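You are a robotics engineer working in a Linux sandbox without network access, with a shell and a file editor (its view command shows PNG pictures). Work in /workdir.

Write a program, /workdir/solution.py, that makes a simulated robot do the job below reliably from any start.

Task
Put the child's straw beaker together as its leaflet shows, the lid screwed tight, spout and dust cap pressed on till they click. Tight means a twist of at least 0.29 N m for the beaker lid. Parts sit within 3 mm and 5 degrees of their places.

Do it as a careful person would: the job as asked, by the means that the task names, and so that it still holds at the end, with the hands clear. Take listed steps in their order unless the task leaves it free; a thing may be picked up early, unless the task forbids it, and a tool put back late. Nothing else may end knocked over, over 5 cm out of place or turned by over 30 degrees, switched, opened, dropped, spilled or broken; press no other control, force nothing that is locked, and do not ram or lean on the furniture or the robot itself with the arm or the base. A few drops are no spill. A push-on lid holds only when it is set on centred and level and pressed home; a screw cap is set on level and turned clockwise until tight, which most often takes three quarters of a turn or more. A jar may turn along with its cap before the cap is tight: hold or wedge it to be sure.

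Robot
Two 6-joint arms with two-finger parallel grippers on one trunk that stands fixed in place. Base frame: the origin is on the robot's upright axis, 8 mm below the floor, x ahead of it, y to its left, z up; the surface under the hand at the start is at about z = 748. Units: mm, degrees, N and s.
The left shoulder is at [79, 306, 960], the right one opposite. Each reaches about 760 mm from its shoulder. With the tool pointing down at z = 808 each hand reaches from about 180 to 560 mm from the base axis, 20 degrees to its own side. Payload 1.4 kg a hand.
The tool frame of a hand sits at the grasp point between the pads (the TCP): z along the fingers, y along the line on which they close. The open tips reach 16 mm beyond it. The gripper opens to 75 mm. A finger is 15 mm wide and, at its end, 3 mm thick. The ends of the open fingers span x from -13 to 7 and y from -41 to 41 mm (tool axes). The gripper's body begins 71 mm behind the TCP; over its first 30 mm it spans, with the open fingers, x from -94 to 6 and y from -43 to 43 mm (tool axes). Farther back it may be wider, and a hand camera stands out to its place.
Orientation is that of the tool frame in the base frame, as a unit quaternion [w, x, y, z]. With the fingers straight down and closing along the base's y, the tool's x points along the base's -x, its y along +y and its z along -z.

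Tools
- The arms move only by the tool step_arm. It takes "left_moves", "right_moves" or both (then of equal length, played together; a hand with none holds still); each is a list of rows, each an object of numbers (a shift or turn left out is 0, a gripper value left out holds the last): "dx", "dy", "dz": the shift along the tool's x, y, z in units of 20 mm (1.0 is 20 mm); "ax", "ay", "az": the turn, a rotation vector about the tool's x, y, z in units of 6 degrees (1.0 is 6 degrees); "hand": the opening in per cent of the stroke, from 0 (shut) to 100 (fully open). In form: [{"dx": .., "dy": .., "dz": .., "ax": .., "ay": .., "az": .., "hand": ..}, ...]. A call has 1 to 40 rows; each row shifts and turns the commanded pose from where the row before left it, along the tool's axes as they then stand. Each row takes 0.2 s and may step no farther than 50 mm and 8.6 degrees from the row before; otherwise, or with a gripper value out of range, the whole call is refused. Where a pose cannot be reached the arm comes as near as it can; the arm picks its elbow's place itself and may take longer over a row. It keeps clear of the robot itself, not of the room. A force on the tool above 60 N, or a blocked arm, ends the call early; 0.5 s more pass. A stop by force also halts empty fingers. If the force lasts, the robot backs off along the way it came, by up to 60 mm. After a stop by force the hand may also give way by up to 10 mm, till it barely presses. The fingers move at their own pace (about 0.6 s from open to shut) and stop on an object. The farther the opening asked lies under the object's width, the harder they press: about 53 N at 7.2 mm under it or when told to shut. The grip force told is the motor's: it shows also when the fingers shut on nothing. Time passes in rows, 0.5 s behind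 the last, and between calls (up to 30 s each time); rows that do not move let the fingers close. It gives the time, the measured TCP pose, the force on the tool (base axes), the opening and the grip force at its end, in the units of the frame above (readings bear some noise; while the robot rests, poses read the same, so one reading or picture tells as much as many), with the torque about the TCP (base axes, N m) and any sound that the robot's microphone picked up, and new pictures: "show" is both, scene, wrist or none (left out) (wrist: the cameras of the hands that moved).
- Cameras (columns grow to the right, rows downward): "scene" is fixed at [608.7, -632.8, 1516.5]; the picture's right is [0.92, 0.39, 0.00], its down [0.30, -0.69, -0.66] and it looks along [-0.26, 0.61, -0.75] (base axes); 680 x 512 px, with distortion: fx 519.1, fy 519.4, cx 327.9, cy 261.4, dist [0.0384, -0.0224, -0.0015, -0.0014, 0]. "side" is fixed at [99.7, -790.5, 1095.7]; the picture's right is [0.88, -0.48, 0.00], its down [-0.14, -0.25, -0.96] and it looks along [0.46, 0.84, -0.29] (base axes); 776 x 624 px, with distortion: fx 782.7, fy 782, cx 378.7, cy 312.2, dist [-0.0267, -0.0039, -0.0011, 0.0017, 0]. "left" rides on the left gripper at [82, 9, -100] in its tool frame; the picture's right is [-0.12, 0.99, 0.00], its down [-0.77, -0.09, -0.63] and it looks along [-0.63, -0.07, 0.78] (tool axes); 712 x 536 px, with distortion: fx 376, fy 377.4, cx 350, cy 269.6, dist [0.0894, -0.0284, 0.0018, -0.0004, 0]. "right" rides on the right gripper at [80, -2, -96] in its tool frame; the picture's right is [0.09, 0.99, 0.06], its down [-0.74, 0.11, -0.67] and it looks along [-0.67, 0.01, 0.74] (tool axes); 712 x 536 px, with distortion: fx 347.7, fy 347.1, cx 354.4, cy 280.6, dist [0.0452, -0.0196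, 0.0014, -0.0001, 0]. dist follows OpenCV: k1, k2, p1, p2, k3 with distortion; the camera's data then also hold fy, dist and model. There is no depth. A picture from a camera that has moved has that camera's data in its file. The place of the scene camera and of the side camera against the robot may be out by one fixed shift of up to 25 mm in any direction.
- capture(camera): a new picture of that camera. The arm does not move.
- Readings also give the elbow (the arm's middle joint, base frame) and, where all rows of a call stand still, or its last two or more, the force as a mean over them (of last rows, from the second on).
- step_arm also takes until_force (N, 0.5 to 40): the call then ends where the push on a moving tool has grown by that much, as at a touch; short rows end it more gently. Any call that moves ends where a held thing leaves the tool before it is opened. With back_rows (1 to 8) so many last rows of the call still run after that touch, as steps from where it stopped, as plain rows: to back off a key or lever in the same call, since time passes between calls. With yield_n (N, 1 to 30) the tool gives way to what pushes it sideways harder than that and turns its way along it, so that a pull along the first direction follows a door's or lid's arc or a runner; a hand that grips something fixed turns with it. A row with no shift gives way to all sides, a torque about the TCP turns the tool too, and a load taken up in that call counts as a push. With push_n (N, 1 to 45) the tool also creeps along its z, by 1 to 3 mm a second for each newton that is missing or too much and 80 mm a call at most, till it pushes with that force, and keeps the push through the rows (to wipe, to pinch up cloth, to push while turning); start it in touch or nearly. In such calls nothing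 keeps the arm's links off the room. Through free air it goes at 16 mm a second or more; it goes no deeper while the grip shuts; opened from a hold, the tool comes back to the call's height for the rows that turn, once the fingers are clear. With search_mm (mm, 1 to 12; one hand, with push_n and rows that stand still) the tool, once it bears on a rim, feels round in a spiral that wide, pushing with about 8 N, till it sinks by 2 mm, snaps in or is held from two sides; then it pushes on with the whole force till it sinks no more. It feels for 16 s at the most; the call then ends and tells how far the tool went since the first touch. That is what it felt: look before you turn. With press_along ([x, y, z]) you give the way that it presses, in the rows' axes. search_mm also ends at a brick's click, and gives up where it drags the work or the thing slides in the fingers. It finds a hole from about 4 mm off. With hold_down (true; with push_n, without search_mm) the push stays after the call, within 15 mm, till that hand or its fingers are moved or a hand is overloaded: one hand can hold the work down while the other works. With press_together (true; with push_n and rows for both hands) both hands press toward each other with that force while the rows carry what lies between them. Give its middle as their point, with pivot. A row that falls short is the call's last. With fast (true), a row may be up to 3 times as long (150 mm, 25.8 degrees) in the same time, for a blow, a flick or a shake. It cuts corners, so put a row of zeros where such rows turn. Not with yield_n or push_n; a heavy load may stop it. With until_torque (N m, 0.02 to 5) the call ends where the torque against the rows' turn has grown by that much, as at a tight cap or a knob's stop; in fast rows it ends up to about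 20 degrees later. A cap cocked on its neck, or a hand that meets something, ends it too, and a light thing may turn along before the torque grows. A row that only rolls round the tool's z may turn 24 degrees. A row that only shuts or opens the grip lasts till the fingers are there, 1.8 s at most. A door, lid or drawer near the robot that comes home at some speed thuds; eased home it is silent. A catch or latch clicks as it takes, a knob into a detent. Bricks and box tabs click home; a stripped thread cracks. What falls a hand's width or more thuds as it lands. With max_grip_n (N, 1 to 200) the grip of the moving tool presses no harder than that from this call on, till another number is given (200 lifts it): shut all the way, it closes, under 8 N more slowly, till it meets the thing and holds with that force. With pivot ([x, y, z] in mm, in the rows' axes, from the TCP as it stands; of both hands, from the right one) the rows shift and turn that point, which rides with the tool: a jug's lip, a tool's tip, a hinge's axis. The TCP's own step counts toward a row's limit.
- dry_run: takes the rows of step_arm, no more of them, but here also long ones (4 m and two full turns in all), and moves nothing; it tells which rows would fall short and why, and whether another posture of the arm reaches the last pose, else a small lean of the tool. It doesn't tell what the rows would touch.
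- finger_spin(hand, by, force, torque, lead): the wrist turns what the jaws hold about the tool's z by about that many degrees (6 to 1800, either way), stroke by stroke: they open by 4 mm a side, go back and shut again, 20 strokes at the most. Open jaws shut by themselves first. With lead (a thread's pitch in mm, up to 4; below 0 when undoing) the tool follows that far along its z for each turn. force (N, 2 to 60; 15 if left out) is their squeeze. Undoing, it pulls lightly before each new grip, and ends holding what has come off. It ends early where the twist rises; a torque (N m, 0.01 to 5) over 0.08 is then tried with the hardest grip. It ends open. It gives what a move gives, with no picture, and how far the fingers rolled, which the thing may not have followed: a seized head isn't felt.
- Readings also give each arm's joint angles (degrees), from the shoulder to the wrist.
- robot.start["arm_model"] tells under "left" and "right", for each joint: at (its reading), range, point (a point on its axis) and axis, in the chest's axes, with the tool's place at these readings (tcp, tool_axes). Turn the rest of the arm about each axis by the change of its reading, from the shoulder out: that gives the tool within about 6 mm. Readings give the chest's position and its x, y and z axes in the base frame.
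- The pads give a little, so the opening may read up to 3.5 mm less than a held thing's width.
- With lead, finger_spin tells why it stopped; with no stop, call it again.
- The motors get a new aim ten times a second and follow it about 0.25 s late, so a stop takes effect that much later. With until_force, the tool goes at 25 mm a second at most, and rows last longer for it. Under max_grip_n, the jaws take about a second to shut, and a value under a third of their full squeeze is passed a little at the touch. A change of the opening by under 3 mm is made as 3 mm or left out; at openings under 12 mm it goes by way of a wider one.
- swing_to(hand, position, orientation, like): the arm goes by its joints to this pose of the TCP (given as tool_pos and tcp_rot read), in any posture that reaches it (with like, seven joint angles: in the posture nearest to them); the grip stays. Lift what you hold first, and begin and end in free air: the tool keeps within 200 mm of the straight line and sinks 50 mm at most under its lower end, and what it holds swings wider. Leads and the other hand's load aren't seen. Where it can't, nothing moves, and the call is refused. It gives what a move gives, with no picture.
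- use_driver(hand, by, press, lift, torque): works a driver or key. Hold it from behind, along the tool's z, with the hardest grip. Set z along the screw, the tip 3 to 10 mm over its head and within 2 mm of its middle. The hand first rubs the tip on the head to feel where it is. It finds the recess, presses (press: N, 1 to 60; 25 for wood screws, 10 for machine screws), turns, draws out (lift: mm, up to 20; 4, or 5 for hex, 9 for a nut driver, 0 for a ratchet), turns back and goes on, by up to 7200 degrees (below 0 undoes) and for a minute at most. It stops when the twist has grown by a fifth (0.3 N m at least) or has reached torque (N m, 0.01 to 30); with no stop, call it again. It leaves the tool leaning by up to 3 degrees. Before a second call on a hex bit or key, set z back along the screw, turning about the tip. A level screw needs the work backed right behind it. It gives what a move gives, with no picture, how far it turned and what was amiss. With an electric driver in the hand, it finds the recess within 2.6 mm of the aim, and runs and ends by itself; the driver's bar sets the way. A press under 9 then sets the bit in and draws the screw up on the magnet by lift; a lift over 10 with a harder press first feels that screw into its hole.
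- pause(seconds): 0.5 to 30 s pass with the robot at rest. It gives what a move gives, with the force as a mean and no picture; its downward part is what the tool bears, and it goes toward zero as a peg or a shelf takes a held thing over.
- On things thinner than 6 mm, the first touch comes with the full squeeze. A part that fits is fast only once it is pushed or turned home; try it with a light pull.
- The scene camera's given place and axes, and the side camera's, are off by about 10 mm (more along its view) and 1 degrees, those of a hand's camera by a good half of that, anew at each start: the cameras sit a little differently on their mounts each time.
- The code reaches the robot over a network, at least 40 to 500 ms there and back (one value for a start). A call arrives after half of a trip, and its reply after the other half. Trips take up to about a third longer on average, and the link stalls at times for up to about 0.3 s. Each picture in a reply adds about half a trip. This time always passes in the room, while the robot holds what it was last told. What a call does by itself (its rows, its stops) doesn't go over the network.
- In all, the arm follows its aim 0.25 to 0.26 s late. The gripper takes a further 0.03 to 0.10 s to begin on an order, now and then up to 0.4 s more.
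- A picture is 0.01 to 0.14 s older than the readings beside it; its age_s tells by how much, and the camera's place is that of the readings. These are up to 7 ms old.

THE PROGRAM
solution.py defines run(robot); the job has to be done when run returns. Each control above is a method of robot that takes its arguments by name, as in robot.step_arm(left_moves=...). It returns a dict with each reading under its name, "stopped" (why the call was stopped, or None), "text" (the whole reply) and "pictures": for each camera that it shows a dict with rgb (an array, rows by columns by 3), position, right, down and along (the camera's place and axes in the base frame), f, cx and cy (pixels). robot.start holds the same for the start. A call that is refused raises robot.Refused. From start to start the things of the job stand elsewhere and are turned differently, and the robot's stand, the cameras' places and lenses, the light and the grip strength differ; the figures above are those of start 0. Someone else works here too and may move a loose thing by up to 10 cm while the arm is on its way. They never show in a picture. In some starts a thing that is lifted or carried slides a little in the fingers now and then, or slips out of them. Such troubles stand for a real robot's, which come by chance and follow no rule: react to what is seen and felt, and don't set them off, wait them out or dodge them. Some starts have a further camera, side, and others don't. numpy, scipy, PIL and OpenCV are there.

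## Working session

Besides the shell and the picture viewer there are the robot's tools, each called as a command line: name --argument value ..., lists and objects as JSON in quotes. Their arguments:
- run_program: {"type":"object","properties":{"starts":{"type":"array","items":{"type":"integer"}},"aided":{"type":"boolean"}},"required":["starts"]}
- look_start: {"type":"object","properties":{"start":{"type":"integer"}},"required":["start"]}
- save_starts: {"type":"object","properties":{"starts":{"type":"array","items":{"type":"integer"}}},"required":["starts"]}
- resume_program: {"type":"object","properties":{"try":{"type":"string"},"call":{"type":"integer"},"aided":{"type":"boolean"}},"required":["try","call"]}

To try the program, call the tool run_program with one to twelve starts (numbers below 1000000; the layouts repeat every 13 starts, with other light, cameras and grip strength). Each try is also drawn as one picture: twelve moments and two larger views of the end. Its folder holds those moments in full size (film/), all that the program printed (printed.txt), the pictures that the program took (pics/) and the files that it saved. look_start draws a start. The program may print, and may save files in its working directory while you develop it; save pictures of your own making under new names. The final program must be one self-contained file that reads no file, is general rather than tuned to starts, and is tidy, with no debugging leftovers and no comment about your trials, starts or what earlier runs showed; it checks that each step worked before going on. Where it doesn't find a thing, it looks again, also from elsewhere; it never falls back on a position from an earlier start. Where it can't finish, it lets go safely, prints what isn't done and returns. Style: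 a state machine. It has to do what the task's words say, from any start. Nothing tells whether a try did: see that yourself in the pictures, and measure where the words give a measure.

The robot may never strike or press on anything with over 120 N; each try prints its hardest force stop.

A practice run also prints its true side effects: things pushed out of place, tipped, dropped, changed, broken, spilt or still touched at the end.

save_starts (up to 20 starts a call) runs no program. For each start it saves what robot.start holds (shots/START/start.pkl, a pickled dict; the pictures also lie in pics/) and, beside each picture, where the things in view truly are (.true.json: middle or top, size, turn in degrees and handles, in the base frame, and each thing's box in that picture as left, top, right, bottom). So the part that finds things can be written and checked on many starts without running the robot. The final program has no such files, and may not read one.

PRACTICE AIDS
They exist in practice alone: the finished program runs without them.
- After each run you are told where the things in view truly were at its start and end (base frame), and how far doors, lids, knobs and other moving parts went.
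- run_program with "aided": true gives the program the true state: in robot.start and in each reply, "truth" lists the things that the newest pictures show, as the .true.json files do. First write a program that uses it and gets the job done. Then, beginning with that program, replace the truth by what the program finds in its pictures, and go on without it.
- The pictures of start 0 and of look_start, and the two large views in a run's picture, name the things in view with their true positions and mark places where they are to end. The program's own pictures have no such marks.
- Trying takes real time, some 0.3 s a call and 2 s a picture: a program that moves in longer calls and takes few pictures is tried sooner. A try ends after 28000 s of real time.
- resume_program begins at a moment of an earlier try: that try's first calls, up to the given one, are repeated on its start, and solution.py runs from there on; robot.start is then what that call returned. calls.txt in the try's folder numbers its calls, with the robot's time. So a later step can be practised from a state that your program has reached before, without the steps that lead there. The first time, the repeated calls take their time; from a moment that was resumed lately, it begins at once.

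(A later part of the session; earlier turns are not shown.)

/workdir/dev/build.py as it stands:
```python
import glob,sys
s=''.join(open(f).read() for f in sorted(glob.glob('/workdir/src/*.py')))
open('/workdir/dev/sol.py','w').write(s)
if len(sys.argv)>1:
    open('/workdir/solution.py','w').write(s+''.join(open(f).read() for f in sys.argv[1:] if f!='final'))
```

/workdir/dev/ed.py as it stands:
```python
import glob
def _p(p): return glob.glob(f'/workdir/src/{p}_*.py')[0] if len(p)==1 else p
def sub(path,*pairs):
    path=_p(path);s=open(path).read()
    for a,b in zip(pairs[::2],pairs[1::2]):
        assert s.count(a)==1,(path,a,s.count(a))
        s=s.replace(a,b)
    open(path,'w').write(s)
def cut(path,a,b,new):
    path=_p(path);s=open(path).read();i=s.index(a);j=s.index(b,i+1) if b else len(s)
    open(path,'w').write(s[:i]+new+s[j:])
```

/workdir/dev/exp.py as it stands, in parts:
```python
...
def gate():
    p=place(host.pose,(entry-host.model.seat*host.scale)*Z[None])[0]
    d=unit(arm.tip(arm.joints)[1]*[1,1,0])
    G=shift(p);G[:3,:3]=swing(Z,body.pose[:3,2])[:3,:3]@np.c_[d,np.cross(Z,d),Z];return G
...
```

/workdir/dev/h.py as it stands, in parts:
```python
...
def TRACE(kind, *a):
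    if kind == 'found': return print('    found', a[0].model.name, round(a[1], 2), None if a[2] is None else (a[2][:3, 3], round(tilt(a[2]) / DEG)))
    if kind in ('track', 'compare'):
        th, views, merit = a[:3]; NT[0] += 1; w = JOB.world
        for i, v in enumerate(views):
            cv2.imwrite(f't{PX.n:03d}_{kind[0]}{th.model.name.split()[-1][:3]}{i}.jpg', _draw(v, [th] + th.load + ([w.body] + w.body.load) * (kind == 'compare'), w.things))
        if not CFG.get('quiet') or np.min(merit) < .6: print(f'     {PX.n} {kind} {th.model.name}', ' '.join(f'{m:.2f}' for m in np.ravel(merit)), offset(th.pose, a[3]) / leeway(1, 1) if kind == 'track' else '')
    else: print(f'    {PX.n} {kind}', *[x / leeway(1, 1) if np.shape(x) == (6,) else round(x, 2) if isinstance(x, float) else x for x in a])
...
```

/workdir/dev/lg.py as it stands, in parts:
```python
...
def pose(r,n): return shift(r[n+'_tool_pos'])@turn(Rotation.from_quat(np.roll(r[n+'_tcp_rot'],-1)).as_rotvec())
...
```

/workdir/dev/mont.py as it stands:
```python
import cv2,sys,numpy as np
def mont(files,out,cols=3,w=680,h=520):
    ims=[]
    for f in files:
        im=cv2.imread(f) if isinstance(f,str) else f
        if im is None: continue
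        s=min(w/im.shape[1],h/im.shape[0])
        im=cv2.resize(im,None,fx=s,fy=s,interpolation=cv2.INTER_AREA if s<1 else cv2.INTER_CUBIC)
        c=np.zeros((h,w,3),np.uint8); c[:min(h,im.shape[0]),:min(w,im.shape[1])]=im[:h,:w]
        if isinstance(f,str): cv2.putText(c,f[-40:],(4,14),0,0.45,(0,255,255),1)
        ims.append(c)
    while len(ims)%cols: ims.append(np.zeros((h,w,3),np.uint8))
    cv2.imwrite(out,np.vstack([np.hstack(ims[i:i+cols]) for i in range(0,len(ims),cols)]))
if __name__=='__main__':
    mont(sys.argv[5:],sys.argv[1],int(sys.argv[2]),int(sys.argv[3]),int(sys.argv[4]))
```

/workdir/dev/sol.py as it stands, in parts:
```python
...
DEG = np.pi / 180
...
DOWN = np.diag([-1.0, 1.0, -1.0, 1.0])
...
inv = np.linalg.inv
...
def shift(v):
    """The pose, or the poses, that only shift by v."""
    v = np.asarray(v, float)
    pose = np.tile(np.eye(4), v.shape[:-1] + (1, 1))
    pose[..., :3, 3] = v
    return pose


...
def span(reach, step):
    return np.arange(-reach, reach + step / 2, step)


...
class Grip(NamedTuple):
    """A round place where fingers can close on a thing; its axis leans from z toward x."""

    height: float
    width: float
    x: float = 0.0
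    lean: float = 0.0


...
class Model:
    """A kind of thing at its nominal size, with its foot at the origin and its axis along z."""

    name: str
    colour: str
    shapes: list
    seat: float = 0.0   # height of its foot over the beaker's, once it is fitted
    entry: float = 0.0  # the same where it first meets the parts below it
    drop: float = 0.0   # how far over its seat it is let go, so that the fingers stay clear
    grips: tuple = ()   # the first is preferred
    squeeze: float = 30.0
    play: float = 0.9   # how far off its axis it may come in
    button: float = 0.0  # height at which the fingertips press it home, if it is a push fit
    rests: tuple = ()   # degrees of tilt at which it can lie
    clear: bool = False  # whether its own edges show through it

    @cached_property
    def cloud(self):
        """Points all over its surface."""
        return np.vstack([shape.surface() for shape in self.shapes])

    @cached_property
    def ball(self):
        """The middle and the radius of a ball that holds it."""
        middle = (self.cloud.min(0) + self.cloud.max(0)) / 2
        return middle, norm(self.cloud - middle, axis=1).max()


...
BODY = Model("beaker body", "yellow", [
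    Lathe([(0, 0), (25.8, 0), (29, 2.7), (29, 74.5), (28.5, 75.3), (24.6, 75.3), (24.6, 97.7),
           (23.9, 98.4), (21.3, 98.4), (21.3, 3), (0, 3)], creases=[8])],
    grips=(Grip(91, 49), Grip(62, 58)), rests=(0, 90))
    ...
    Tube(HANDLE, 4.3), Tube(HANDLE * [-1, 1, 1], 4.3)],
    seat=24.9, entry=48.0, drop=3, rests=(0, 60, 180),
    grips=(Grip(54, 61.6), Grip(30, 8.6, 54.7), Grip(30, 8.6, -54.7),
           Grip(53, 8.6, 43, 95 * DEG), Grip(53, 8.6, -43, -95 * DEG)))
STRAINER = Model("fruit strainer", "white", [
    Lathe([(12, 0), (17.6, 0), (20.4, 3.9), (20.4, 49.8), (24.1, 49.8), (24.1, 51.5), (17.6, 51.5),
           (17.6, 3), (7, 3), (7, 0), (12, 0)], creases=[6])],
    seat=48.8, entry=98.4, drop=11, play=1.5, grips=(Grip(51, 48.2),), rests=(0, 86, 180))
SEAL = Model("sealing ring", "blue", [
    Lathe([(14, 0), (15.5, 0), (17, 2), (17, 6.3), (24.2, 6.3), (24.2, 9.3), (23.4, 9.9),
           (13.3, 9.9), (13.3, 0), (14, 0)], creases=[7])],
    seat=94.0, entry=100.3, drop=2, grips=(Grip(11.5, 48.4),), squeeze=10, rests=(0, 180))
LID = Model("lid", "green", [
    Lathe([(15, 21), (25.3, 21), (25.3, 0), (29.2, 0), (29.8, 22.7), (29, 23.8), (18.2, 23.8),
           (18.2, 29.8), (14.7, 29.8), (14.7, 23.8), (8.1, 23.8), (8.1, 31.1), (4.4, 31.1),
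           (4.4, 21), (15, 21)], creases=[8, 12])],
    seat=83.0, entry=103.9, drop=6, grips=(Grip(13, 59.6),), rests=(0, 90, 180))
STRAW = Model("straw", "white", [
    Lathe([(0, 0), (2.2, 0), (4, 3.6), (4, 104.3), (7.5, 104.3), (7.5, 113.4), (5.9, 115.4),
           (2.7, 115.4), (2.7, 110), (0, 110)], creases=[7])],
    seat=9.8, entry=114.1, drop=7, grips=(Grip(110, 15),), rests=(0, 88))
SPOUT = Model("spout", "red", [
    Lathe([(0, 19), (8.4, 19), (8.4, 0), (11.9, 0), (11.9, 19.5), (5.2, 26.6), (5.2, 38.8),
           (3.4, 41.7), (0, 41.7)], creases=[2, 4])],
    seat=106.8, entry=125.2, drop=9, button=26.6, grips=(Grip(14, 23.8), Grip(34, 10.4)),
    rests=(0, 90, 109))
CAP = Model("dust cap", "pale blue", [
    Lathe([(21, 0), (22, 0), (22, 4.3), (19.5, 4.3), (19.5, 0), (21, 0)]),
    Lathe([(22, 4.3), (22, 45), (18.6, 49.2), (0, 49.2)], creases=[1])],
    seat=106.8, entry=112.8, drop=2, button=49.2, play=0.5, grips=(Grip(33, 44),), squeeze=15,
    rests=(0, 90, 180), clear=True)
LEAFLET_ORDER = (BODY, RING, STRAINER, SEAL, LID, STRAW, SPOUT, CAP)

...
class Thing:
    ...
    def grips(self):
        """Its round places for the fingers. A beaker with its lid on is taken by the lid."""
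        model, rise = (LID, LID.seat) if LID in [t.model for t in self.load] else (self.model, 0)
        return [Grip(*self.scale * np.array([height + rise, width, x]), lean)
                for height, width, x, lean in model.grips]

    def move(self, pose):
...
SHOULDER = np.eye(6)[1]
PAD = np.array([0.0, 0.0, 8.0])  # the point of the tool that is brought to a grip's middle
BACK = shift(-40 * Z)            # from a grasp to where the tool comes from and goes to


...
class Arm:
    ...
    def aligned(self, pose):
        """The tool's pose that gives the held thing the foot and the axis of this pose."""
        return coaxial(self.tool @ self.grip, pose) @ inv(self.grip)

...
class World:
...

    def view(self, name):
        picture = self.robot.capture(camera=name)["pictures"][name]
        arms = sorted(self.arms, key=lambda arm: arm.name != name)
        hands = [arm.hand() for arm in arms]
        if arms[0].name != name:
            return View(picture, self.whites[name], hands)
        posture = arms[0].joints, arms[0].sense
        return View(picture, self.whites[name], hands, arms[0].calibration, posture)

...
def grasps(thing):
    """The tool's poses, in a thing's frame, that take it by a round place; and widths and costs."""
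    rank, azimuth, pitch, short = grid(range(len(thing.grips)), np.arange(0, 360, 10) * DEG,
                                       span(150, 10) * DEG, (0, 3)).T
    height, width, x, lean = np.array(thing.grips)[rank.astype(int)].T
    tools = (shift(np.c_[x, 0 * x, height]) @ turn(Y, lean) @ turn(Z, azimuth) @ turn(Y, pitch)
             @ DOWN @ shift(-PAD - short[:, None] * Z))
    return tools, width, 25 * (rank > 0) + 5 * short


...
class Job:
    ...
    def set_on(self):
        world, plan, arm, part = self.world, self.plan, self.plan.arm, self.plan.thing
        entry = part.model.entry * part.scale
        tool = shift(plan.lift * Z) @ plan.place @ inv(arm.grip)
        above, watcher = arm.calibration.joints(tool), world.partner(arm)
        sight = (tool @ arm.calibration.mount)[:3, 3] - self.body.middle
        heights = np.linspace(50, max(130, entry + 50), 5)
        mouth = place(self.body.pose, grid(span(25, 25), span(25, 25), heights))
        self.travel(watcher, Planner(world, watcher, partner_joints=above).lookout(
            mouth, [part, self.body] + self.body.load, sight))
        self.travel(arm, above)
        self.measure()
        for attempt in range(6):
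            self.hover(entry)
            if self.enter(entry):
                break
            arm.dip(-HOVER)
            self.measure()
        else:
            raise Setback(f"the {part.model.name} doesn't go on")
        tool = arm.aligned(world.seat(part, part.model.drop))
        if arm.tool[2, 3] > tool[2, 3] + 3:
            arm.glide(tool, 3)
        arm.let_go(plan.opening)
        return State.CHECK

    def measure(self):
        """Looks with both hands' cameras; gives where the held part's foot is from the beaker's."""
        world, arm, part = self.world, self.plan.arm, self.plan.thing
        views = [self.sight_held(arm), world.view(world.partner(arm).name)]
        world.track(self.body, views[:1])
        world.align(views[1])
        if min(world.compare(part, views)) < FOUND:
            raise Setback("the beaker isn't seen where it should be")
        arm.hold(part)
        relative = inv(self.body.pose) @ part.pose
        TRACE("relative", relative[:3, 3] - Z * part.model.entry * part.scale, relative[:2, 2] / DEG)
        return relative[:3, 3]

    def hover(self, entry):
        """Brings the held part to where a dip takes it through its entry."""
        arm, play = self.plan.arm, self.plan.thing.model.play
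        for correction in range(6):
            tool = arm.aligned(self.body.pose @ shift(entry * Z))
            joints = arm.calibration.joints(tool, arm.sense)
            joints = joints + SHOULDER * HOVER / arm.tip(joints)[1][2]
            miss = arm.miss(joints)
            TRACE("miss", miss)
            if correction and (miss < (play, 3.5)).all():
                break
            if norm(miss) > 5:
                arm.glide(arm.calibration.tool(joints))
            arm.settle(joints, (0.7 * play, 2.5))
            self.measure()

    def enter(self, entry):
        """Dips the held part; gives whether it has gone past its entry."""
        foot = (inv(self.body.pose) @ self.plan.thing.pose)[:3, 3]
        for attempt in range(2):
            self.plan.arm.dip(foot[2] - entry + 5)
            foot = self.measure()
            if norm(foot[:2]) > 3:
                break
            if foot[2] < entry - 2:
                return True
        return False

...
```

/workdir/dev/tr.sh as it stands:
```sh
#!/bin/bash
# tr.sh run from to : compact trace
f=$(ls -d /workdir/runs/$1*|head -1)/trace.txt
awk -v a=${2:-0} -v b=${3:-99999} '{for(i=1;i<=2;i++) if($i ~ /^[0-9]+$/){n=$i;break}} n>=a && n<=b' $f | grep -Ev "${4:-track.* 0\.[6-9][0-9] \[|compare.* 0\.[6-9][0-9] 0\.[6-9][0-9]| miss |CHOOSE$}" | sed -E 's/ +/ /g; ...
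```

View /workdir/v/s.png

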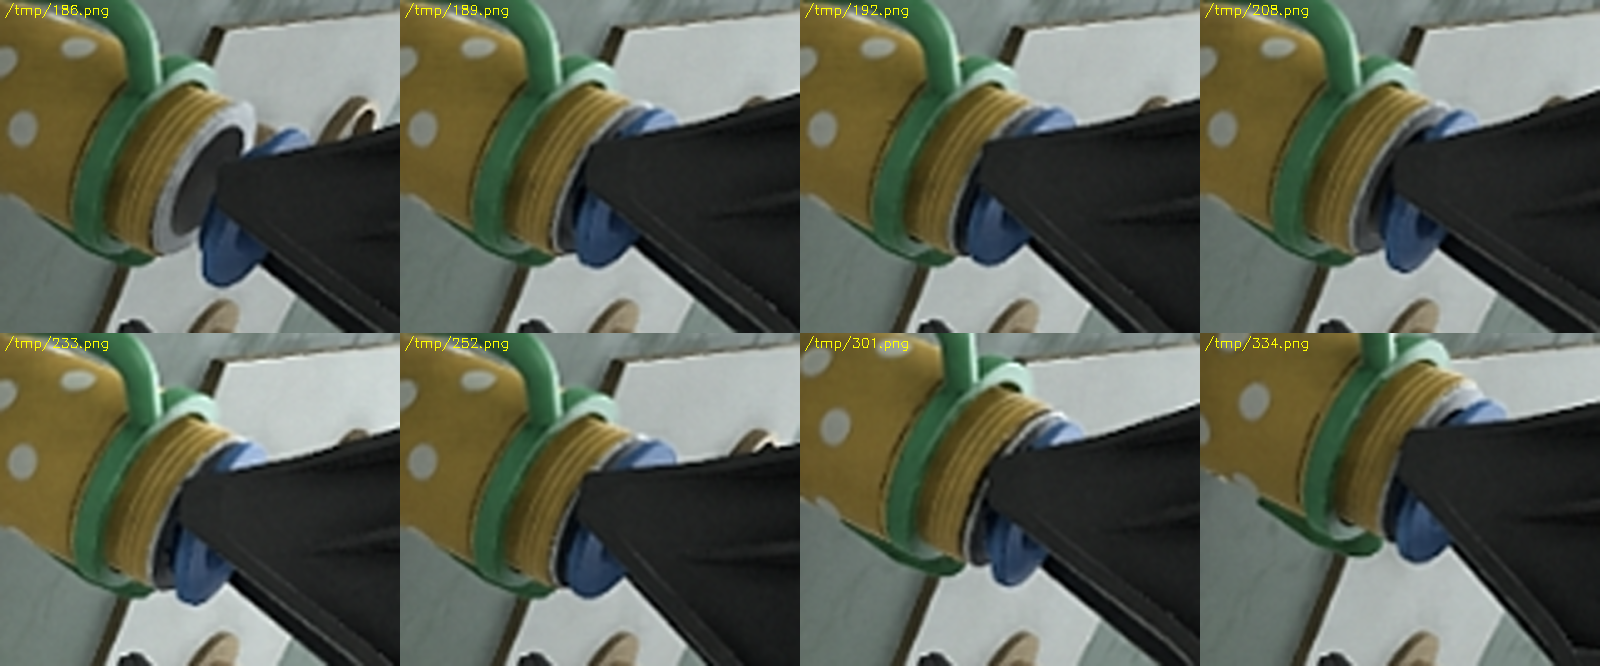

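```bash
cd /workdir/dev && cat > x.py <<'E'
from ed import *
sub('b','''    """A round place where fingers can close on a thing; its axis leans from z toward x."""

    height: float
    width: float
    x: float = 0.0
    lean: float = 0.0
''','''    """A round place where fingers can close on a thing."""

    height: float
    width: float
    x: float = 0.0
    lean: float = 0.0   # of its axis, from z toward x
    depth: float = 8.0  # how far the fingertips reach past it
''','''    squeeze: float = 30.0
''','''    hosts: tuple = ()   # the parts that it goes into or over
    squeeze: float = 30.0
''','''    seat=24.9, entry=48.0, drop=3, rests=(0, 60, 180),
''','''    seat=24.9, entry=48.0, drop=3, hosts=(BODY,), play=1.2, rests=(0, 60, 180),
''','''    seat=48.8, entry=98.4, drop=11, play=1.5, grips=(Grip(51, 48.2),), rests=(0, 86, 180))
''','''    seat=48.8, entry=98.4, drop=11, hosts=(BODY,), play=1.5, rests=(0, 86, 180),
    grips=(Grip(51, 48.2),))
''','''    seat=94.0, entry=100.3, drop=2, grips=(Grip(11.5, 48.4),), squeeze=10, rests=(0, 180))
''','''    seat=94.0, entry=100.3, drop=3, hosts=(STRAINER,), rests=(0, 180),
    grips=(Grip(8.1, 48.4, depth=2.3),), squeeze=10)
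''','''    seat=83.0, entry=103.9, drop=6, grips=(Grip(13, 59.6),), rests=(0, 90, 180))
''','''    seat=83.0, entry=103.9, drop=6, hosts=(BODY, SEAL), rests=(0, 90, 180),
    grips=(Grip(13, 59.6),))
''','''    seat=9.8, entry=114.1, drop=7, grips=(Grip(110, 15),), rests=(0, 88))
''','''    seat=9.8, entry=114.1, drop=7, hosts=(LID,), rests=(0, 88), grips=(Grip(110, 15),))
''','''    seat=106.8, entry=125.2, drop=9, button=26.6, grips=(Grip(14, 23.8), Grip(34, 10.4)),
    rests=(0, 90, 109))
''','''    seat=106.8, entry=125.2, drop=9, hosts=(LID,), button=26.6, rests=(0, 90, 109),
    grips=(Grip(14, 23.8), Grip(34, 10.4)))
''','''    seat=106.8, entry=112.8, drop=2, button=49.2, play=0.5, grips=(Grip(33, 44),), squeeze=15,
    rests=(0, 90, 180), clear=True)
''','''    seat=106.8, entry=112.8, drop=2, hosts=(LID,), button=49.2, play=0.6, rests=(0, 90, 180),
    grips=(Grip(33, 44),), squeeze=15, clear=True)
''','''        return [Grip(*self.scale * np.array([height + rise, width, x]), lean)
                for height, width, x, lean in model.grips]
''','''        return [Grip(*self.scale * np.array([height + rise, width, x]), *rest)
                for height, width, x, *rest in model.grips]
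''')
sub('f','''                                       span(150, 10) * DEG, (0, 3)).T
    height, width, x, lean = np.array(thing.grips)[rank.astype(int)].T
''','''                                       span(150, 10) * DEG, (0, 0.4)).T
    height, width, x, lean, depth = np.array(thing.grips)[rank.astype(int)].T
''','''             @ DOWN @ shift(-PAD - short[:, None] * Z))
    return tools, width, 25 * (rank > 0) + 5 * short
''','''             @ DOWN @ shift(np.outer(depth * (1 - short), Z) - FINGERTIP))
    return tools, width, 25 * (rank > 0) + 40 * short
''')
sub('d','''PAD = np.array([0.0, 0.0, 8.0])  # the point of the tool that is brought to a grip's middle
BACK = shift(-40 * Z)            # from a grasp to where the tool comes from and goes to
''','''FINGERTIP = np.array([1.0, 0.0, 16.0])
PAD = np.array([0.0, 0.0, 8.0])
BACK = shift(-40 * Z)  # from a grasp to where the tool comes from and goes to
''')
sub('e','''    def view(self, name):
''','''    def gate(self, part):
        """The pose at which a part enters its hosts, which may sit a little off the axis."""
        spots = [host.pose[:3, 3] + host.pose[:3, 2] * (part.model.entry - host.model.seat) * host.scale
                 for host in self.parts if host.model in part.model.hosts]
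        return shift(np.mean(spots, 0) - self.body.pose[:3, 3]) @ self.body.pose

    def view(self, name):
''')
sub('g','''            self.hover(entry)
            if self.enter(entry):
''','''            self.hover()
            if self.enter():
''','''gives where the held part's foot is from the beaker's."""''','''gives where the held part's foot is from its gate."""''',
'''        relative = inv(self.body.pose) @ part.pose
        TRACE("relative", relative[:3, 3] - Z * part.model.entry * part.scale, relative[:2, 2] / DEG)
''','''        relative = inv(world.gate(part)) @ part.pose
        TRACE("relative", relative[:3, 3], relative[:2, 2] / DEG)
''','''    def hover(self, entry):''','''    def hover(self):''','''through its entry."""
        arm, play''','''through its gate."""
        arm, play''','''arm.aligned(self.body.pose @ shift(entry * Z))''','''arm.aligned(self.world.gate(arm.held))''',
'''    def enter(self, entry):
        """Dips the held part; gives whether it has gone past its entry."""
        foot = (inv(self.body.pose) @ self.plan.thing.pose)[:3, 3]
''','''    def enter(self):
        """Dips the held part; gives whether it has gone through its gate."""
        foot = (inv(self.world.gate(self.plan.thing)) @ self.plan.thing.pose)[:3, 3]
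''','''foot[2] - entry + 5)''','''foot[2] + 5)''','''foot[2] < entry - 2:''','''foot[2] < -1.6:''')
E
python3 x.py; echo '{"setbacks":2}' > cfg.json; python3 build.py h.py; cat pl.py | head -30
```

```text
from lg import *
def job(s):
    w,V=pickle.load(open(f'/workdir/dev/w{s}.pk','rb'))
    for t in w.things: t.model=[m for m in NAMES.values() if m.name==t.model.name][0]
    j=Job.__new__(Job);j.world=w;j.arms=w.arms;j.body=w.body;j.plan=j.work_spot=None;j.pending=[];j.setbacks=Counter()
    for a in w.arms: a.joints=w.home(a);a.opening=75;a.held=None
    return j
if __name__=='__main__':
  for s in sys.argv[1:]:
    j=job(s);w=j.world;out=[];t0=time.time()
    while j.loose:
        try: st=j.choose()
        except Setback as e: out.append(f'FAIL {j.loose[0].model.name}');p=j.loose[0];p.move(w.seat(p));j.accept(p);j.pending=[];continue
        p=j.plan;on=p.lift!=LIFT;out.append(f"{p.thing.model.name.split()[0][:5]}{'' if on else p.place[:2,3].round()} {p.arm.name[0]} c{p.cost:.0f} p{tilt(p.grasp@DOWN)/DEG*np.sign(p.grasp[2,0]):.0f}")
        a=p.arm;a.held=p.thing
        if len(Planner(w,a).way_up(25))>1: out[-1]+=' aside'
        a.held=None
        p.thing.move(p.place)
        if on: p.thing.move(shift(-p.thing.model.drop*Z)@p.place);j.accept(p.thing);j.pending=[]
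    print(s,round(time.time()-t0),'|'.join(out),flush=True)
```

```bash
cd /workdir/dev && sed -i 's/a.joints=w.home(a);/a.joints=a.home=DEG*np.array([22*a.side,0,98,76,0,20*a.side]);/' pl.py && (python3 pl.py 0 2 3 4 5 6 > /tmp/a.txt & sleep 3; python3 pl.py 7 8 9 11 12 14 > /tmp/b.txt; wait; cat /tmp/a.txt /tmp/b.txt)
```

```text
0 45 beake[396. -64.] r c2 p0|handl l c31 p-40|fruit l c15 p-20|seali l c15 p-20|lid r c15 p0|straw r c19 p-10 aside|spout r c79 p-60|dust r c43 p30
2 77 beake[404. -80.] r c3 p0|handl l c16 p-20|fruit l c15 p-20|seali l c13 p10|lid r c3 p0|straw r c18 p-10|spout[ 368. -208.] r c37 p-100|spout r c74 p-70|dust r c1 p0
3 27 beake[388. -56.] r c4 p-10|handl l c12 p-20|fruit l c56 p-70|seali l c9 p-10|lid r c13 p0|straw r c25 p10|spout r c140 p-60 aside|dust r c5 p10
4 35 beake[ 428. -120.] r c3 p0|handl l c93 p-40|fruit l c23 p-30|seali l c23 p-30|lid r c18 p0|straw r c20 p-10 aside|spout r c90 p-80|dust r c2 p0
5 26 beake[428.  16.] l c12 p-20|handl l c71 p40|fruit l c14 p-20|seali l c9 p-10|lid r c14 p0|straw r c36 p-30|spout r c73 p50|dust r c7 p-20
6 37 beake[356. -16.] r c3 p0|handl l c11 p0|fruit l c10 p0 aside|seali l c9 p0|lid r c12 p0|straw r c22 p10|spout r c87 p-80|dust r c2 p0
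7 33 beake[364.  40.] l c3 p0|handl l c62 p-50 aside|fruit l c9 p0|seali l c7 p0|lid r c38 p-30|straw r c28 p-20 aside|spout r c81 p-80|dust r c4 p-10
8 31 beake[372.  32.] l c8 p-20|handl l c5 p-10|fruit r c11 p0|seali l c9 p0|lid r c37 p20|straw r c30 p-20|spout r c77 p-60|dust l c3 p-10
9 38 beake[308. 112.] l c2 p0|handl l c23 p-10 aside|fruit r c13 p10|seali l c11 p10|lid l c34 p-30|straw r c29 p-20 aside|spout r c80 p-70|dust l c1 p0 aside
11 44 beake[388. -56.] r c2 p0|handl l c8 p-10|fruit l c9 p-10|seali l c10 p-10|lid r c14 p0|straw r c18 p-10|spout r c70 p50|dust r c2 p0
12 30 beake[396. -72.] r c3 p0|handl l c29 p-40|fruit l c15 p-20|seali l c8 p-10|lid r c15 p0|straw r c19 p-10 aside|spout r c85 p-60|dust r c2 p0
14 31 beake[356.  16.] l c12 p-20|handl l c62 p-40 aside|fruit l c9 p0|seali l c9 p0|lid r c10 p0|straw r c25 p-20|spout r c84 p-80|dust r c2 p-10
```

run_program --starts '[0,3,4,7]'

```text
start 0: the program ran to its end; ended at 1008 s after 406 calls; force stops 0; side effects: none; picture: runs/025_start0/film.png
truly, at the start (base frame, mm): straw beaker body middle [475.0, -127.0, 796.0], turned 126.0 degrees; handle ring middle [657.0, 189.0, 780.0], turned -46.0 degrees; fruit strainer middle [485.0, 274.0, 781.0], turned -95.0 degrees; sealing ring middle [471.0, 101.0, 769.0], turned 69.0 degrees; straw middle [499.0, -405.0, 812.0], turned -123.0 degrees; beaker lid middle [545.0, -368.0, 772.0], turned 174.0 degrees; spout middle [363.0, -318.0, 768.0], turned -29.0 degrees; dust cap middle [276.0, -328.0, 772.0], turned 77.0 degrees; straw board middle [436.0, -343.0, 772.0], turned -100.0 degrees; drying board middle [534.0, 155.0, 782.0], turned -95.0 degrees
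truly, at the end (base frame, mm): straw beaker body middle [390.0, -31.0, 796.0], turned 111.0 degrees; handle ring middle [391.0, -31.0, 802.0], turned -44.0 degrees; straw middle [499.0, -405.0, 812.0], turned -123.0 degrees; beaker lid middle [390.0, -31.0, 846.0], turned 115.0 degrees; spout middle [363.0, -318.0, 768.0], turned -29.0 degrees; dust cap middle [276.0, -328.0, 772.0], turned 77.0 degrees; straw board middle [436.0, -343.0, 772.0], turned -100.0 degrees; drying board middle [534.0, 155.0, 782.0], turned -95.0 degrees
SETBACK 61 PICK (0): the beaker body isn't seen where it should be
SETBACK 345 SCREW (4): the beaker body isn't seen where it should be
SETBACK 406 SURVEY (4): the beaker isn't found
END 406 cpu=154 ["the lid isn't screwed down"]

start 3: the program ran to its end; ended at 1241 s after 511 calls; force stops 0; side effects: straw cup straw is still touched; picture: runs/025_start3/film.png
truly, at the start (base frame, mm): straw beaker body middle [489.0, -75.0, 781.0], turned -26.0 degrees; handle ring middle [586.0, 256.0, 769.0], turned -165.0 degrees; fruit strainer middle [498.0, 370.0, 755.0], turned 146.0 degrees; sealing ring middle [433.0, 144.0, 755.0], turned -70.0 degrees; straw middle [534.0, -358.0, 797.0], turned -160.0 degrees; beaker lid middle [346.0, -265.0, 757.0], turned 71.0 degrees; spout middle [600.0, -254.0, 746.0], turned -141.0 degrees; dust cap middle [578.0, -302.0, 766.0], turned -96.0 degrees; straw board middle [481.0, -335.0, 758.0], turned -77.0 degrees; drying board middle [503.0, 185.0, 767.0], turned -104.0 degrees
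truly, at the end (base frame, mm): straw beaker body middle [393.0, -63.0, 781.0], turned -50.0 degrees; handle ring middle [392.0, -63.0, 787.0], turned 121.0 degrees; straw middle [280.0, 406.0, 943.0], turned -50.0 degrees; beaker lid middle [393.0, -63.0, 830.0], turned -162.0 degrees; spout middle [600.0, -254.0, 746.0], turned -141.0 degrees; dust cap middle [578.0, -302.0, 766.0], turned -96.0 degrees; straw board middle [481.0, -335.0, 758.0], turned -77.0 degrees; drying board middle [503.0, 185.0, 767.0], turned -104.0 degrees
SETBACK 371 CHECK (4): the straw doesn't sit in its place
SETBACK 473 SET_ON (4): the beaker isn't seen where it should be
SETBACK 511 SURVEY (4): the beaker isn't found
END 511 cpu=240 ["the straw isn't fitted"]

start 4: the program ran to its end; ended at 485 s after 206 calls; force stops 0; side effects: none; picture: runs/025_start4/film.png
truly, at the start (base frame, mm): straw beaker body middle [520.0, -122.0, 787.0], turned 117.0 degrees; handle ring middle [718.0, 142.0, 775.0], turned -97.0 degrees; fruit strainer middle [644.0, 196.0, 773.0], turned 91.0 degrees; sealing ring middle [535.0, 86.0, 761.0], turned 52.0 degrees; straw middle [476.0, -437.0, 802.0], turned 78.0 degrees; beaker lid middle [561.0, -372.0, 764.0], turned 90.0 degrees; spout middle [487.0, -355.0, 759.0], turned 130.0 degrees; dust cap middle [358.0, -314.0, 772.0], turned -15.0 degrees; straw board middle [460.0, -371.0, 764.0], turned -114.0 degrees
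truly, at the end (base frame, mm): straw beaker body middle [431.0, -122.0, 787.0], turned -140.0 degrees; handle ring middle [741.0, 137.0, 759.0], turned -87.0 degrees; fruit strainer middle [644.0, 196.0, 773.0], turned 91.0 degrees; sealing ring middle [535.0, 86.0, 761.0], turned 52.0 degrees; straw middle [476.0, -437.0, 802.0], turned 78.0 degrees; beaker lid middle [561.0, -372.0, 764.0], turned 90.0 degrees; spout middle [487.0, -355.0, 759.0], turned 130.0 degrees; dust cap middle [358.0, -314.0, 772.0], turned -15.0 degrees; straw board middle [460.0, -371.0, 764.0], turned -114.0 degrees
SETBACK 88 PICK (0): the left fingers stopped at 0.0 mm, not 8
SETBACK 150 CHOOSE (0): the next part can't be reached
SETBACK 206 CHOOSE (0): the next part can't be reached
END 206 cpu=112 ["the handle ring isn't fitted"]

start 7: the program ran to its end; ended at 695 s after 294 calls; force stops 0; side effects: straw cup lid is still touched; picture: runs/025_start7/film.png
truly, at the start (base frame, mm): straw beaker body middle [471.0, 115.0, 791.0], turned -128.0 degrees; handle ring middle [525.0, 363.0, 767.0], turned -177.0 degrees; fruit strainer middle [446.0, 455.0, 776.0], turned 40.0 degrees; sealing ring middle [376.0, 287.0, 764.0], turned -136.0 degrees; straw middle [565.0, -189.0, 807.0], turned 160.0 degrees; beaker lid middle [591.0, -44.0, 767.0], turned -160.0 degrees; spout middle [516.0, -143.0, 763.0], turned -50.0 degrees; dust cap middle [491.0, -251.0, 775.0], turned 176.0 degrees; drying board middle [439.0, 342.0, 777.0], turned -94.0 degrees; straw board middle [489.0, -135.0, 767.0], turned -90.0 degrees
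truly, at the end (base frame, mm): straw beaker body middle [357.0, 42.0, 791.0], turned -65.0 degrees; handle ring middle [357.0, 43.0, 797.0], turned 62.0 degrees; fruit strainer middle [355.0, 42.0, 816.0], turned 24.0 degrees; sealing ring middle [355.0, 42.0, 840.0], turned -153.0 degrees; straw middle [565.0, -189.0, 807.0], turned 160.0 degrees; beaker lid middle [290.0, -406.0, 997.0], turned -152.0 degrees; spout middle [521.0, -138.0, 763.0], turned 41.0 degrees; dust cap middle [491.0, -251.0, 775.0], turned 176.0 degrees; drying board middle [435.0, 344.0, 777.0], turned -93.0 degrees; straw board middle [489.0, -135.0, 767.0], turned -90.0 degrees
SETBACK 88 SET_ON (0): there is no free way for the left arm
SETBACK 259 SET_ON (3): the beaker isn't seen where it should be
SETBACK 294 SURVEY (3): the beaker isn't found
END 294 cpu=166 ["the lid isn't fitted"]
```

```bash
cd /workdir; dev/tr.sh 025_start0 58 | cut -c1-1100
```

```text
== 58 PICK body right cost 1 pitch 0 open 74 [23. 53. 58. 65. 2. 2.]; 61 track body 0.05 [12. 6.1 3.7 -0.1 1.5 -0. ];
SETBACK 61 PICK (0): the body isn't seen where it should be;
== 61 RECOVER;
== 64 SURVEY; found body 0.84 (([514.9, -173.1, 751.3]), 0); found handle ring 0.77 (([658.4, 185.1, 753.9]), 5); found sealing ring 0.86 (([473.1, 97.8, 767. ]), 1); found lid 0.79 (([543.5, -371.3, 759.1]), 1); found spout 0.83 (([351.9, -337.4, 770.8]), 90); found dust cap 0.6 (([275.3, -329.1, 751.5]), 0); found fruit strainer 0.77 (([488.2, 270.8, 758.6]), 0); found straw 0.77 (([496.2, -407.7, 759. ]), 0);
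== 118 PICK body right cost 2 pitch 0 open 74 [21. 53. 58. 66. 2. -59.]; 133 grasp [0.3 1.4 0.6 -0.2 0. 0.1]; 134 width 45.8 47.69;
== 136 PUT_DOWN;
== 144 PICK handle ring left cost 31 pitch 40 open 75 [-12. 66. 45. 35. 1. 7.]; 151 grasp [1.1 0.9 0.7 0.1 0.1 0.1]; 152 width 59.2 59.95; 154 track handle ring 0.55 [-2.4 0.6 0.3 0. 0.8 0.8];
== 154 SET_ON; 159 compare handle ring 0.59 0.75 ; 159 rel [0.2 2. 66.7] [-0.8 -0.2]; 162 track handle ring 0.56 [-0.8 0.1 0.2 -0.1 0.3 -0.3]; 163 compare handle ring 0.57 0.73 ; 163 rel [0.9 -0.9 8.1] [-1. 0.7]; 165 track handle ring 0.59 [-0.1 0.2 -0. 0.1 0. 0.2]; 166 rel [2.2 -1.3 8.7] [-1. 0.2]; 168 track handle ring 0.58 [0. 0.1 -0.1 0.1 0.1 -0. ]; 169 rel [2.5 2. 6.7] [-0.9 -0. ]; 172 track handle ring 0.57 [0.2 0. -0.1 0.2 -0.1 0. ]; 173 rel [2. -0. 6.4] [-0.6 0.2]; 175 track handle ring 0.54 [-1.4 -0.3 0.1 -0.4 0.7 -1.1]; 176 compare handle ring 0.58 0.76 ; 176 rel [-1.6 0. -5.7] [1.3 0.1];
== 181 CHECK; 183 seated [1. 0.4 0.5] [-0.4 -0.3];
== 183 PICK fruit strainer left cost 14 pitch 20 open 73 [-5. 36. 96. 31. 3. -1.]; 193 grasp [-0.4 0.1 -0.5 0. -0.3 -0.2]; 194 width 46.1 46.91;
== 196 SET_ON; 201 rel [-2.8 -1.7 18.1] [0.7 0.4]; 206 rel [0.7 0.2 7.4] [-1. 0.2]; 209 rel [-1.6 0.5 -5.6] [0.7 0.1];
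== 214 CHECK; 216 seated [-1. 0.1 0. ] [0.8 0.5];
== 216 PICK sealing ring left cost 15 pitch 20 open 73 [-26. 45. 88. 31. 2. 1.]; 226 grasp [-0.5 0.2 -0.2 -0. -0.1 -0.2]; 227 width 46.7 47.1;
== 229 SET_ON; 234 rel [1.4 -0.6 27.1] [0.1 -0.4]; 239 rel [1.6 -0.4 8.3] [-1.3 -0. ]; 242 rel [0.7 -0.1 -5.5] [0.7 -0.3];
== 246 CHECK; 248 seated [-0.4 -0. 0.2] [0.8 0.2];
== 248 PICK lid right cost 14 pitch 0 open 75 [-9. 70. 40. 66. 1. 4.]; 259 grasp [0.2 0.3 -0.6 0. -0.2 -0.2]; 260 width 57.0 58.0;
== 262 SET_ON; 267 rel [2. -0.2 22.1] [0.1 -0. ]; 272 rel [0. 1. 8.] [0.2 -1.8]; 276 rel [-0.4 2.6 7.5] [-0.9 -0.3]; 279 rel [-1.1 0.3 -2.4] [-0.6 1.4];
== 284 CHECK; 286 seated [-0.5 0.3 5.3] [0.5 0.2];
== 286 SCREW; 294 width 56.6 58.0; 302 seated [-0.5 -0.1 1.3] [-0.2 -0.3]; 305 width 57.0 58.0; 313 seated [-1.9 0.5 2.8] [-1.6 0.3]; 316 width 57.0 58.0; 324 compare lid 0.35 0.66 ; 324 seated [7.6 -2.5 -2.4] [1.9 2.5]; 326 width 56.3 58.0; 334 track body 0.49 [-9.8 11.4 -2.3 -0.9 0.1 0.3]; 334 compare lid 0.70 0.56 ; 334 seated [-7.7 4.5 4.2] [-6.3 3.4]; 337 width 56.6 58.0; 345 track body 0.13 [9.1 12.2 2.3 -0.8 -0.2 0.9];
SETBACK 345 SCREW (4): the body isn't seen where it should be;
== 345 RECOVER;
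== 352 SURVEY; found body 0.35 (([382.5, -59.3, 747.1]), 7); found spout 0.82 (([351.9, -337.4, 770.9]), 90); found dust cap 0.6 (([275.3, -329. , 751.5]), 0); found straw 0.75 (([496.2, -407.7, 758.9]), 0);
SETBACK 406 SURVEY (4): the isn't found;END 406 cpu=154 ["the lid isn't screwed down"];
```

```bash
cd /workdir && dev/tr.sh 025_start3 58 | cut -c1-1300
```

```text
== 58 PICK body right cost 3 pitch 10 open 73 [26. 57. 53. 62. 4. -5.]; 66 grasp [1.3 0. 0.2 -0.1 0. -0.1]; 67 width 45.9 46.95;
== 69 PUT_DOWN;
== 77 PICK handle ring left cost 11 pitch 20 open 75 [-5. 56. 64. 40. 0. -1.]; 87 grasp [0.4 0.6 0.6 0. -0.1 -0. ]; 88 width 57.5 59.02;
== 90 SET_ON; 95 rel [-0.4 3.5 66.9] [0.2 -0. ]; 106 rel [1. -1.6 0.8] [0.2 -1.5]; 119 rel [1.2 -1.9 8.6] [-0.6 1.5]; 122 rel [-1.2 1. -5.4] [0.6 -0.2];
== 127 CHECK; 129 seated [-0.2 -0. 1.2] [-0.1 0.6];
== 129 PICK fruit strainer left cost 54 pitch 70 open 72 [22. 66. 57. 63. -14. -51.]; 143 grasp [0.9 0.2 1.1 0.1 0.3 -0. ]; 144 width 44.9 46.18;
== 146 SET_ON; 152 track body 0.58 [1.8 2.1 1.1 0.3 -0.4 -1.5]; 152 rel [5.2 -1.5 18.3] [-5.7 0.8]; 157 rel [3.7 1.8 6.6] [-2.9 -3.3]; 166 rel [1.5 -1.9 9.2] [-1. 0.6]; 169 compare fruit strainer 0.56 0.66 ; 169 rel [-0.9 -2.3 -2.6] [0.4 -0.3];
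== 174 CHECK; 176 seated [1.2 0.2 -0.2] [0.7 0.6];
== 176 PICK sealing ring left cost 11 pitch 0 open 72 [-19. 49. 83. 48. -1. -39.]; 185 grasp [-0. -0.7 0.4 0.2 -0.3 -0.2]; 186 width 45.9 46.37;
== 188 SET_ON; 193 rel [-2.4 3.5 18.3] [1.5 -0.1]; 203 rel [2. -1.6 9. ] [-1.7 1.4]; 206 rel [-0.3 0. -1.9] [-0.3 0. ];
== 210 CHECK; 212 seated [1. 0.2 0.6] [0.9 0.1];
== 212 PICK lid right cost 9 pitch 0 open 75 [3. 34. 115. 35. 2. 20.]; 220 grasp [1.5 1.2 0.6 -0.2 0.2 0.1]; 221 width 56.1 57.1;
== 223 SET_ON; 228 rel [0.1 -2.6 23.8] [-1.1 -1.2]; 234 rel [2.9 1.4 7.7] [-0.9 0.1]; 239 rel [2.1 1.2 8.9] [-1. -1.]; 242 rel [-0.1 -0.8 -4.4] [0.6 0.4];
== 247 CHECK; 249 seated [0.4 0.3 5.9] [0.7 0.4];
== 249 SCREW; 256 width 56.1 57.1; 264 seated [0.6 -1. 2. ] [0.4 -0.5]; 266 width 56.1 57.1; 274 seated [-1. 0.4 2.1] [-1. 0.6]; 276 width 55.8 57.1; 284 track body 0.59 [0.2 0.4 1. -0.2 -0.6 1.2]; 284 seated [-0.1 -0.3 -0.3] [-0.2 0. ];
== 285 TIGHTEN; 291 grasp [-0. -1.2 0.2 0.1 -0.1 0.1]; 292 width 55.4 57.1; 308 width 54.1 57.1; 323 twists [0.0, -0.01, -0.04, -0.01, -0.04, -0.03, -0.03, -0.04, -0.04, -0.02, 0.02, 0.05, 0.18, 0.24, 0.49, 0.69]; 331 track body 0.53 [-2.4 1. -1.1 -1.1 -0.9 3. ];
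== 331 PUT_DOWN; 334 track body 0.58 [-0.1 -0.2 0.1 -0.1 0. 0.8];
== 340 PICK straw right cost 26 pitch 10 open 40 [-8. 55. 51. 66. 2. 0.]; 348 grasp [0.2 1. 0.8 -0.4 0.2 -0.1]; 349 width 13.3 14.37; 351 track straw 0.59 [0.1 -0.4 -0.2 -0.3 -0.2 -0. ];
== 351 SET_ON; 355 track straw 0.57 [-0.4 1. -1.5 -0.1 1. 0. ]; 356 rel [-2.3 1. 20.3] [-0.1 0.6]; 360 track straw 0.56 [-0.2 -0. 0. 0. 0.1 0. ]; 361 rel [-2.1 1.4 7.4] [1.8 -0.5]; 363 track straw 0.57 [-0.6 -0.4 1.1 0.2 -0.3 0. ]; 364 track body 0.58 [1.1 0.3 -1. 0.3 0.1 0.2]; 364 rel [-0.1 -1.3 -2.9] [1. 1.];
== 369 CHECK; 371 track body 0.55 [-0.9 2. -0.7 0.2 -0.1 -1.4]; 371 seated [-3.5 -1.1 2.7] [-1.8 -0.8];
SETBACK 371 CHECK (4): the straw doesn't sit in its place;
== 371 RECOVER;
== 376 SURVEY; found body 0.4 (([385.1, -58.6, 735.2]), 2); found spout 0.79 (([614.8, -272.5, 747.1]), 87); found dust cap 0.59 (([581.1, -305.5, 743.1]), 1); found straw 0.65 (([381.8, -57.4, 746.9]), 2);
== 430 PICK straw left cost 73 pitch 20 open 40 [-47. 42. 73. 47. -10. 24.]; 436 grasp [0.1 0.6 -0.2 -0.1 0. -0.2]; 437 width 13.3 14.37;
== 439 SET_ON; 444 track body 0.51 [7.6 -6. -1.5 0.8 -0.1 0.3]; 444 track body 0.56 [2.2 2. -0.4 2.4 -0.1 0.9]; 444 rel [-4.5 -11.9 19.8] [2.8 0.7]; 448 track body 0.49 [-0.8 -1.3 0.3 -1. -0.1 -1.2]; 448 compare straw 0.67 0.54 ; 448 rel [-1. 1.9 8.8] [-7.5 -0.5]; 460 track body 0.58 [-0.3 -4.2 -1.1 -2.3 0.8 -2.1]; 460 compare straw 0.70 0.48 ; 460 rel [0.8 0.8 3.3] [28.2 -3.7]; 473 track body 0.45 [2. 1.6 -1. 1.6 -0.7 -2.1]; 473 compare straw 0.56 0.10 ;
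SETBACK 473 SET_ON (4): the isn't seen where it should be;
== 473 RECOVER;
== 482 SURVEY; found body 0.35 (([353.3, -123.6, 777.3]), 27); found spout 0.77 (([614.6, -272.4, 747.2]), 87); found dust cap 0.59 (([580.7, -305.4, 743.2]), 1);
SETBACK 511 SURVEY (4): the isn't found;END 511 cpu=240 ["the straw isn't fitted"];
```

```bash
cd /workdir && dev/tr.sh 025_start7 68 | cut -c1-1000; dev/tr.sh 025_start4 76 150 xxx| cut -c1-500; R=runs/025_start0; python3 dev/mont.py v/a.png 4 400 330 $R/t302_clid0.jpg $R/t313_clid0.jpg $R/t324_clid0.jpg $R/t334_clid0.jpg runs/025_start3/t264_clid0.jpg runs/025_start3/t284_clid0.jpg runs/025_start3/t371_cstr[01].jpg
```

```text
== 75 PICK handle ring left cost 63 pitch 50 open 75 [21. 52. 78. 41. -16. -62.]; 79 track handle ring 0.56 [0.7 -1. 0.8 -0.2 -0.2 -0.2]; 83 grasp [0.5 0.7 0.7 -0.3 0.3 -0. ]; 84 width 59.5 60.18; 87 track handle ring 0.51 [1.5 1.4 -1.2 0.3 0.1 0.9];
== 87 SET_ON;
SETBACK 88 SET_ON (0): there is no free way for the left arm;
== 88 RECOVER; 94 track handle ring 0.51 [-0.1 -0.1 0.3 -0.2 -0.2 0.1];
== 94 SURVEY; found body 0.82 (([362.2, 41.7, 745.4]), 0); found sealing ring 0.75 (([377.1, 289. , 761.5]), 3); found lid 0.8 (([593.4, -43.1, 753.2]), 1); found spout 0.83 (([505. , -125.6, 765. ]), 90); found dust cap 0.67 (([492.9, -249. , 752.8]), 0); found fruit strainer 0.75 (([444.1, 456.9, 753. ]), 1); found straw 0.69 (([565.9, -187.4, 753.1]), 0);
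== 123 SET_ON; 126 track handle ring 0.53 [-0.2 0. 0. -0.2 -0.2 0.3]; 127 compare handle ring 0.59 0.77 ; 127 rel [2.2 3.4 65.4] [0.5 -0.3]; 131 track handle ring 0.53 [-0.1 0.3 -0. 0. 0.1 0.2]; 132 rel [-0.3 -2.2 7. ] [-0. 0.7]; 134 track handle ring 0.50 [0. -0.2 -0. -0. 0. -0.1]; 135 compare handle ring 0.59 0.72 ; 135 rel [0.7 1.8 -6.7] [-0.4 -1.3];
== 140 CHECK; 142 seated [0.5 0.4 0.7] [0.5 0.5];
== 142 PICK fruit strainer left cost 9 pitch 0 open 73 [22. 51. 70. 61. -0. 5.]; 151 grasp [-0.4 -1.2 0.9 0.2 0. 0.1]; 152 width 46.5 47.09;
== 154 SET_ON; 160 rel [-0.9 -2.6 20.2] [-0.4 0.2]; 164 rel [0.1 -2.3 5.1] [0.2 1. ]; 167 rel [0.3 0.7 -5.2] [0.2 -0.8];
== 172 CHECK; 174 seated [-0.6 0.6 0.1] [1.1 -0.8];
== 174 PICK sealing ring left cost 9 pitch 0 open 73 [6. 34. 110. 41. -3. -52.]; 182 grasp [1.2 0.5 -0.9 0. -0. 0.1]; 183 width 46.5 47.29;
== 185 SET_ON; 190 rel [0.2 2.4 18.6] [0.6 -1. ]; 198 rel [0.1 -2.1 8.5] [0.2 1.5]; 201 rel [0.1 1.1 -2.7] [0.2 -0.6];
== 205 CHECK; 207 compare sealing ring 0.68 0.58 ; 207 seated [0.3 1.5 1.2] [0.9 -0.3];
== 207 PICK lid right cost 40 pitch 30 open 75 [29. 72. 39. 45. -18. 33.]; 216 grasp [0.9 0.3 -0.4 -0. 0.2 -0.2]; 217 width 57.7 58.23;
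== 219 SET_ON; 225 rel [-3.4 -5.5 28.5] [-2.8 -0.1]; 237 rel [3.6 1.5 8.8] [0.9 1.5]; 244 rel [0.4 -1.2 7. ] [-3.4 -1.4]; 247 rel [3.5 -0.1 8.2] [1.8 2.9]; 252 rel [-2.7 -2.5 7.1] [-6.1 -4.2]; 255 compare lid 0.67 0.50 ; 255 rel [10.8 4.4 8.6] [9.3 8.7]; 259 track body 0.45 [0.2 0.5 0.2 0.8 0.1 0.8]; 259 compare lid 0.72 0.36 ;
SETBACK 259 SET_ON (3): the isn't seen where it should be;
== 259 RECOVER;
== 265 SURVEY; found body 0.35 (([364.1, 31. , 752.9]), 26); found spout 0.85 (([509.8, -120.7, 765.2]), 91); found dust cap 0.67 (([492.3, -248.5, 752.6]), 0); found straw 0.59 (([565.3, -186.5, 753. ]), 0);
SETBACK 294 SURVEY (3): the isn't found;END 294 cpu=166 ["the lid isn't fitted"];
 77 track body 0.84 [-1.7 1.4 -0.2 0. -0. -0. ];
== 77 CHOOSE;
== 77 PICK handle ring left cost 93 pitch 40 open 34 [-8. 70. 48. 22. 7. -95.]; 83 track handle ring 0.67 [-0.7 2.8 -2.1 0.2 0.1 0.4]; 87 grasp [-1.2 0.6 0. -0.1 -0.1 -0. ]; 88 width 0.0 8.03;
SETBACK 88 PICK (0): the left fingers stopped at 0.0 mm, not 8;
== 88 RECOVER;
== 96 SURVEY; found body 0.84 (([426.1, -120.9, 742.5]), 0); found handle ring 0.74 (([710.3, 138. , 748.6]), 64); found sealing ring 0.85 (([530.8, 86.8, 757.7]), 1); found lid 0.8 (([556.5, -370.8, 750.4]), 0); found spout 0.81 (([484.5, -371.8, 766.9]), 109); found dust cap 0.63 (([352.9, -312.3, 750.3]), 0); found fruit strainer 0.75 (([638.1, 196.2, 749.7]), 1); found straw 0.79 (([470.9, -435.6, 750.1]), 0);
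== 150 CHOOSE;
SETBACK 150 CHOOSE (0): the next part can't be reached;
== 150 RECOVER;
```

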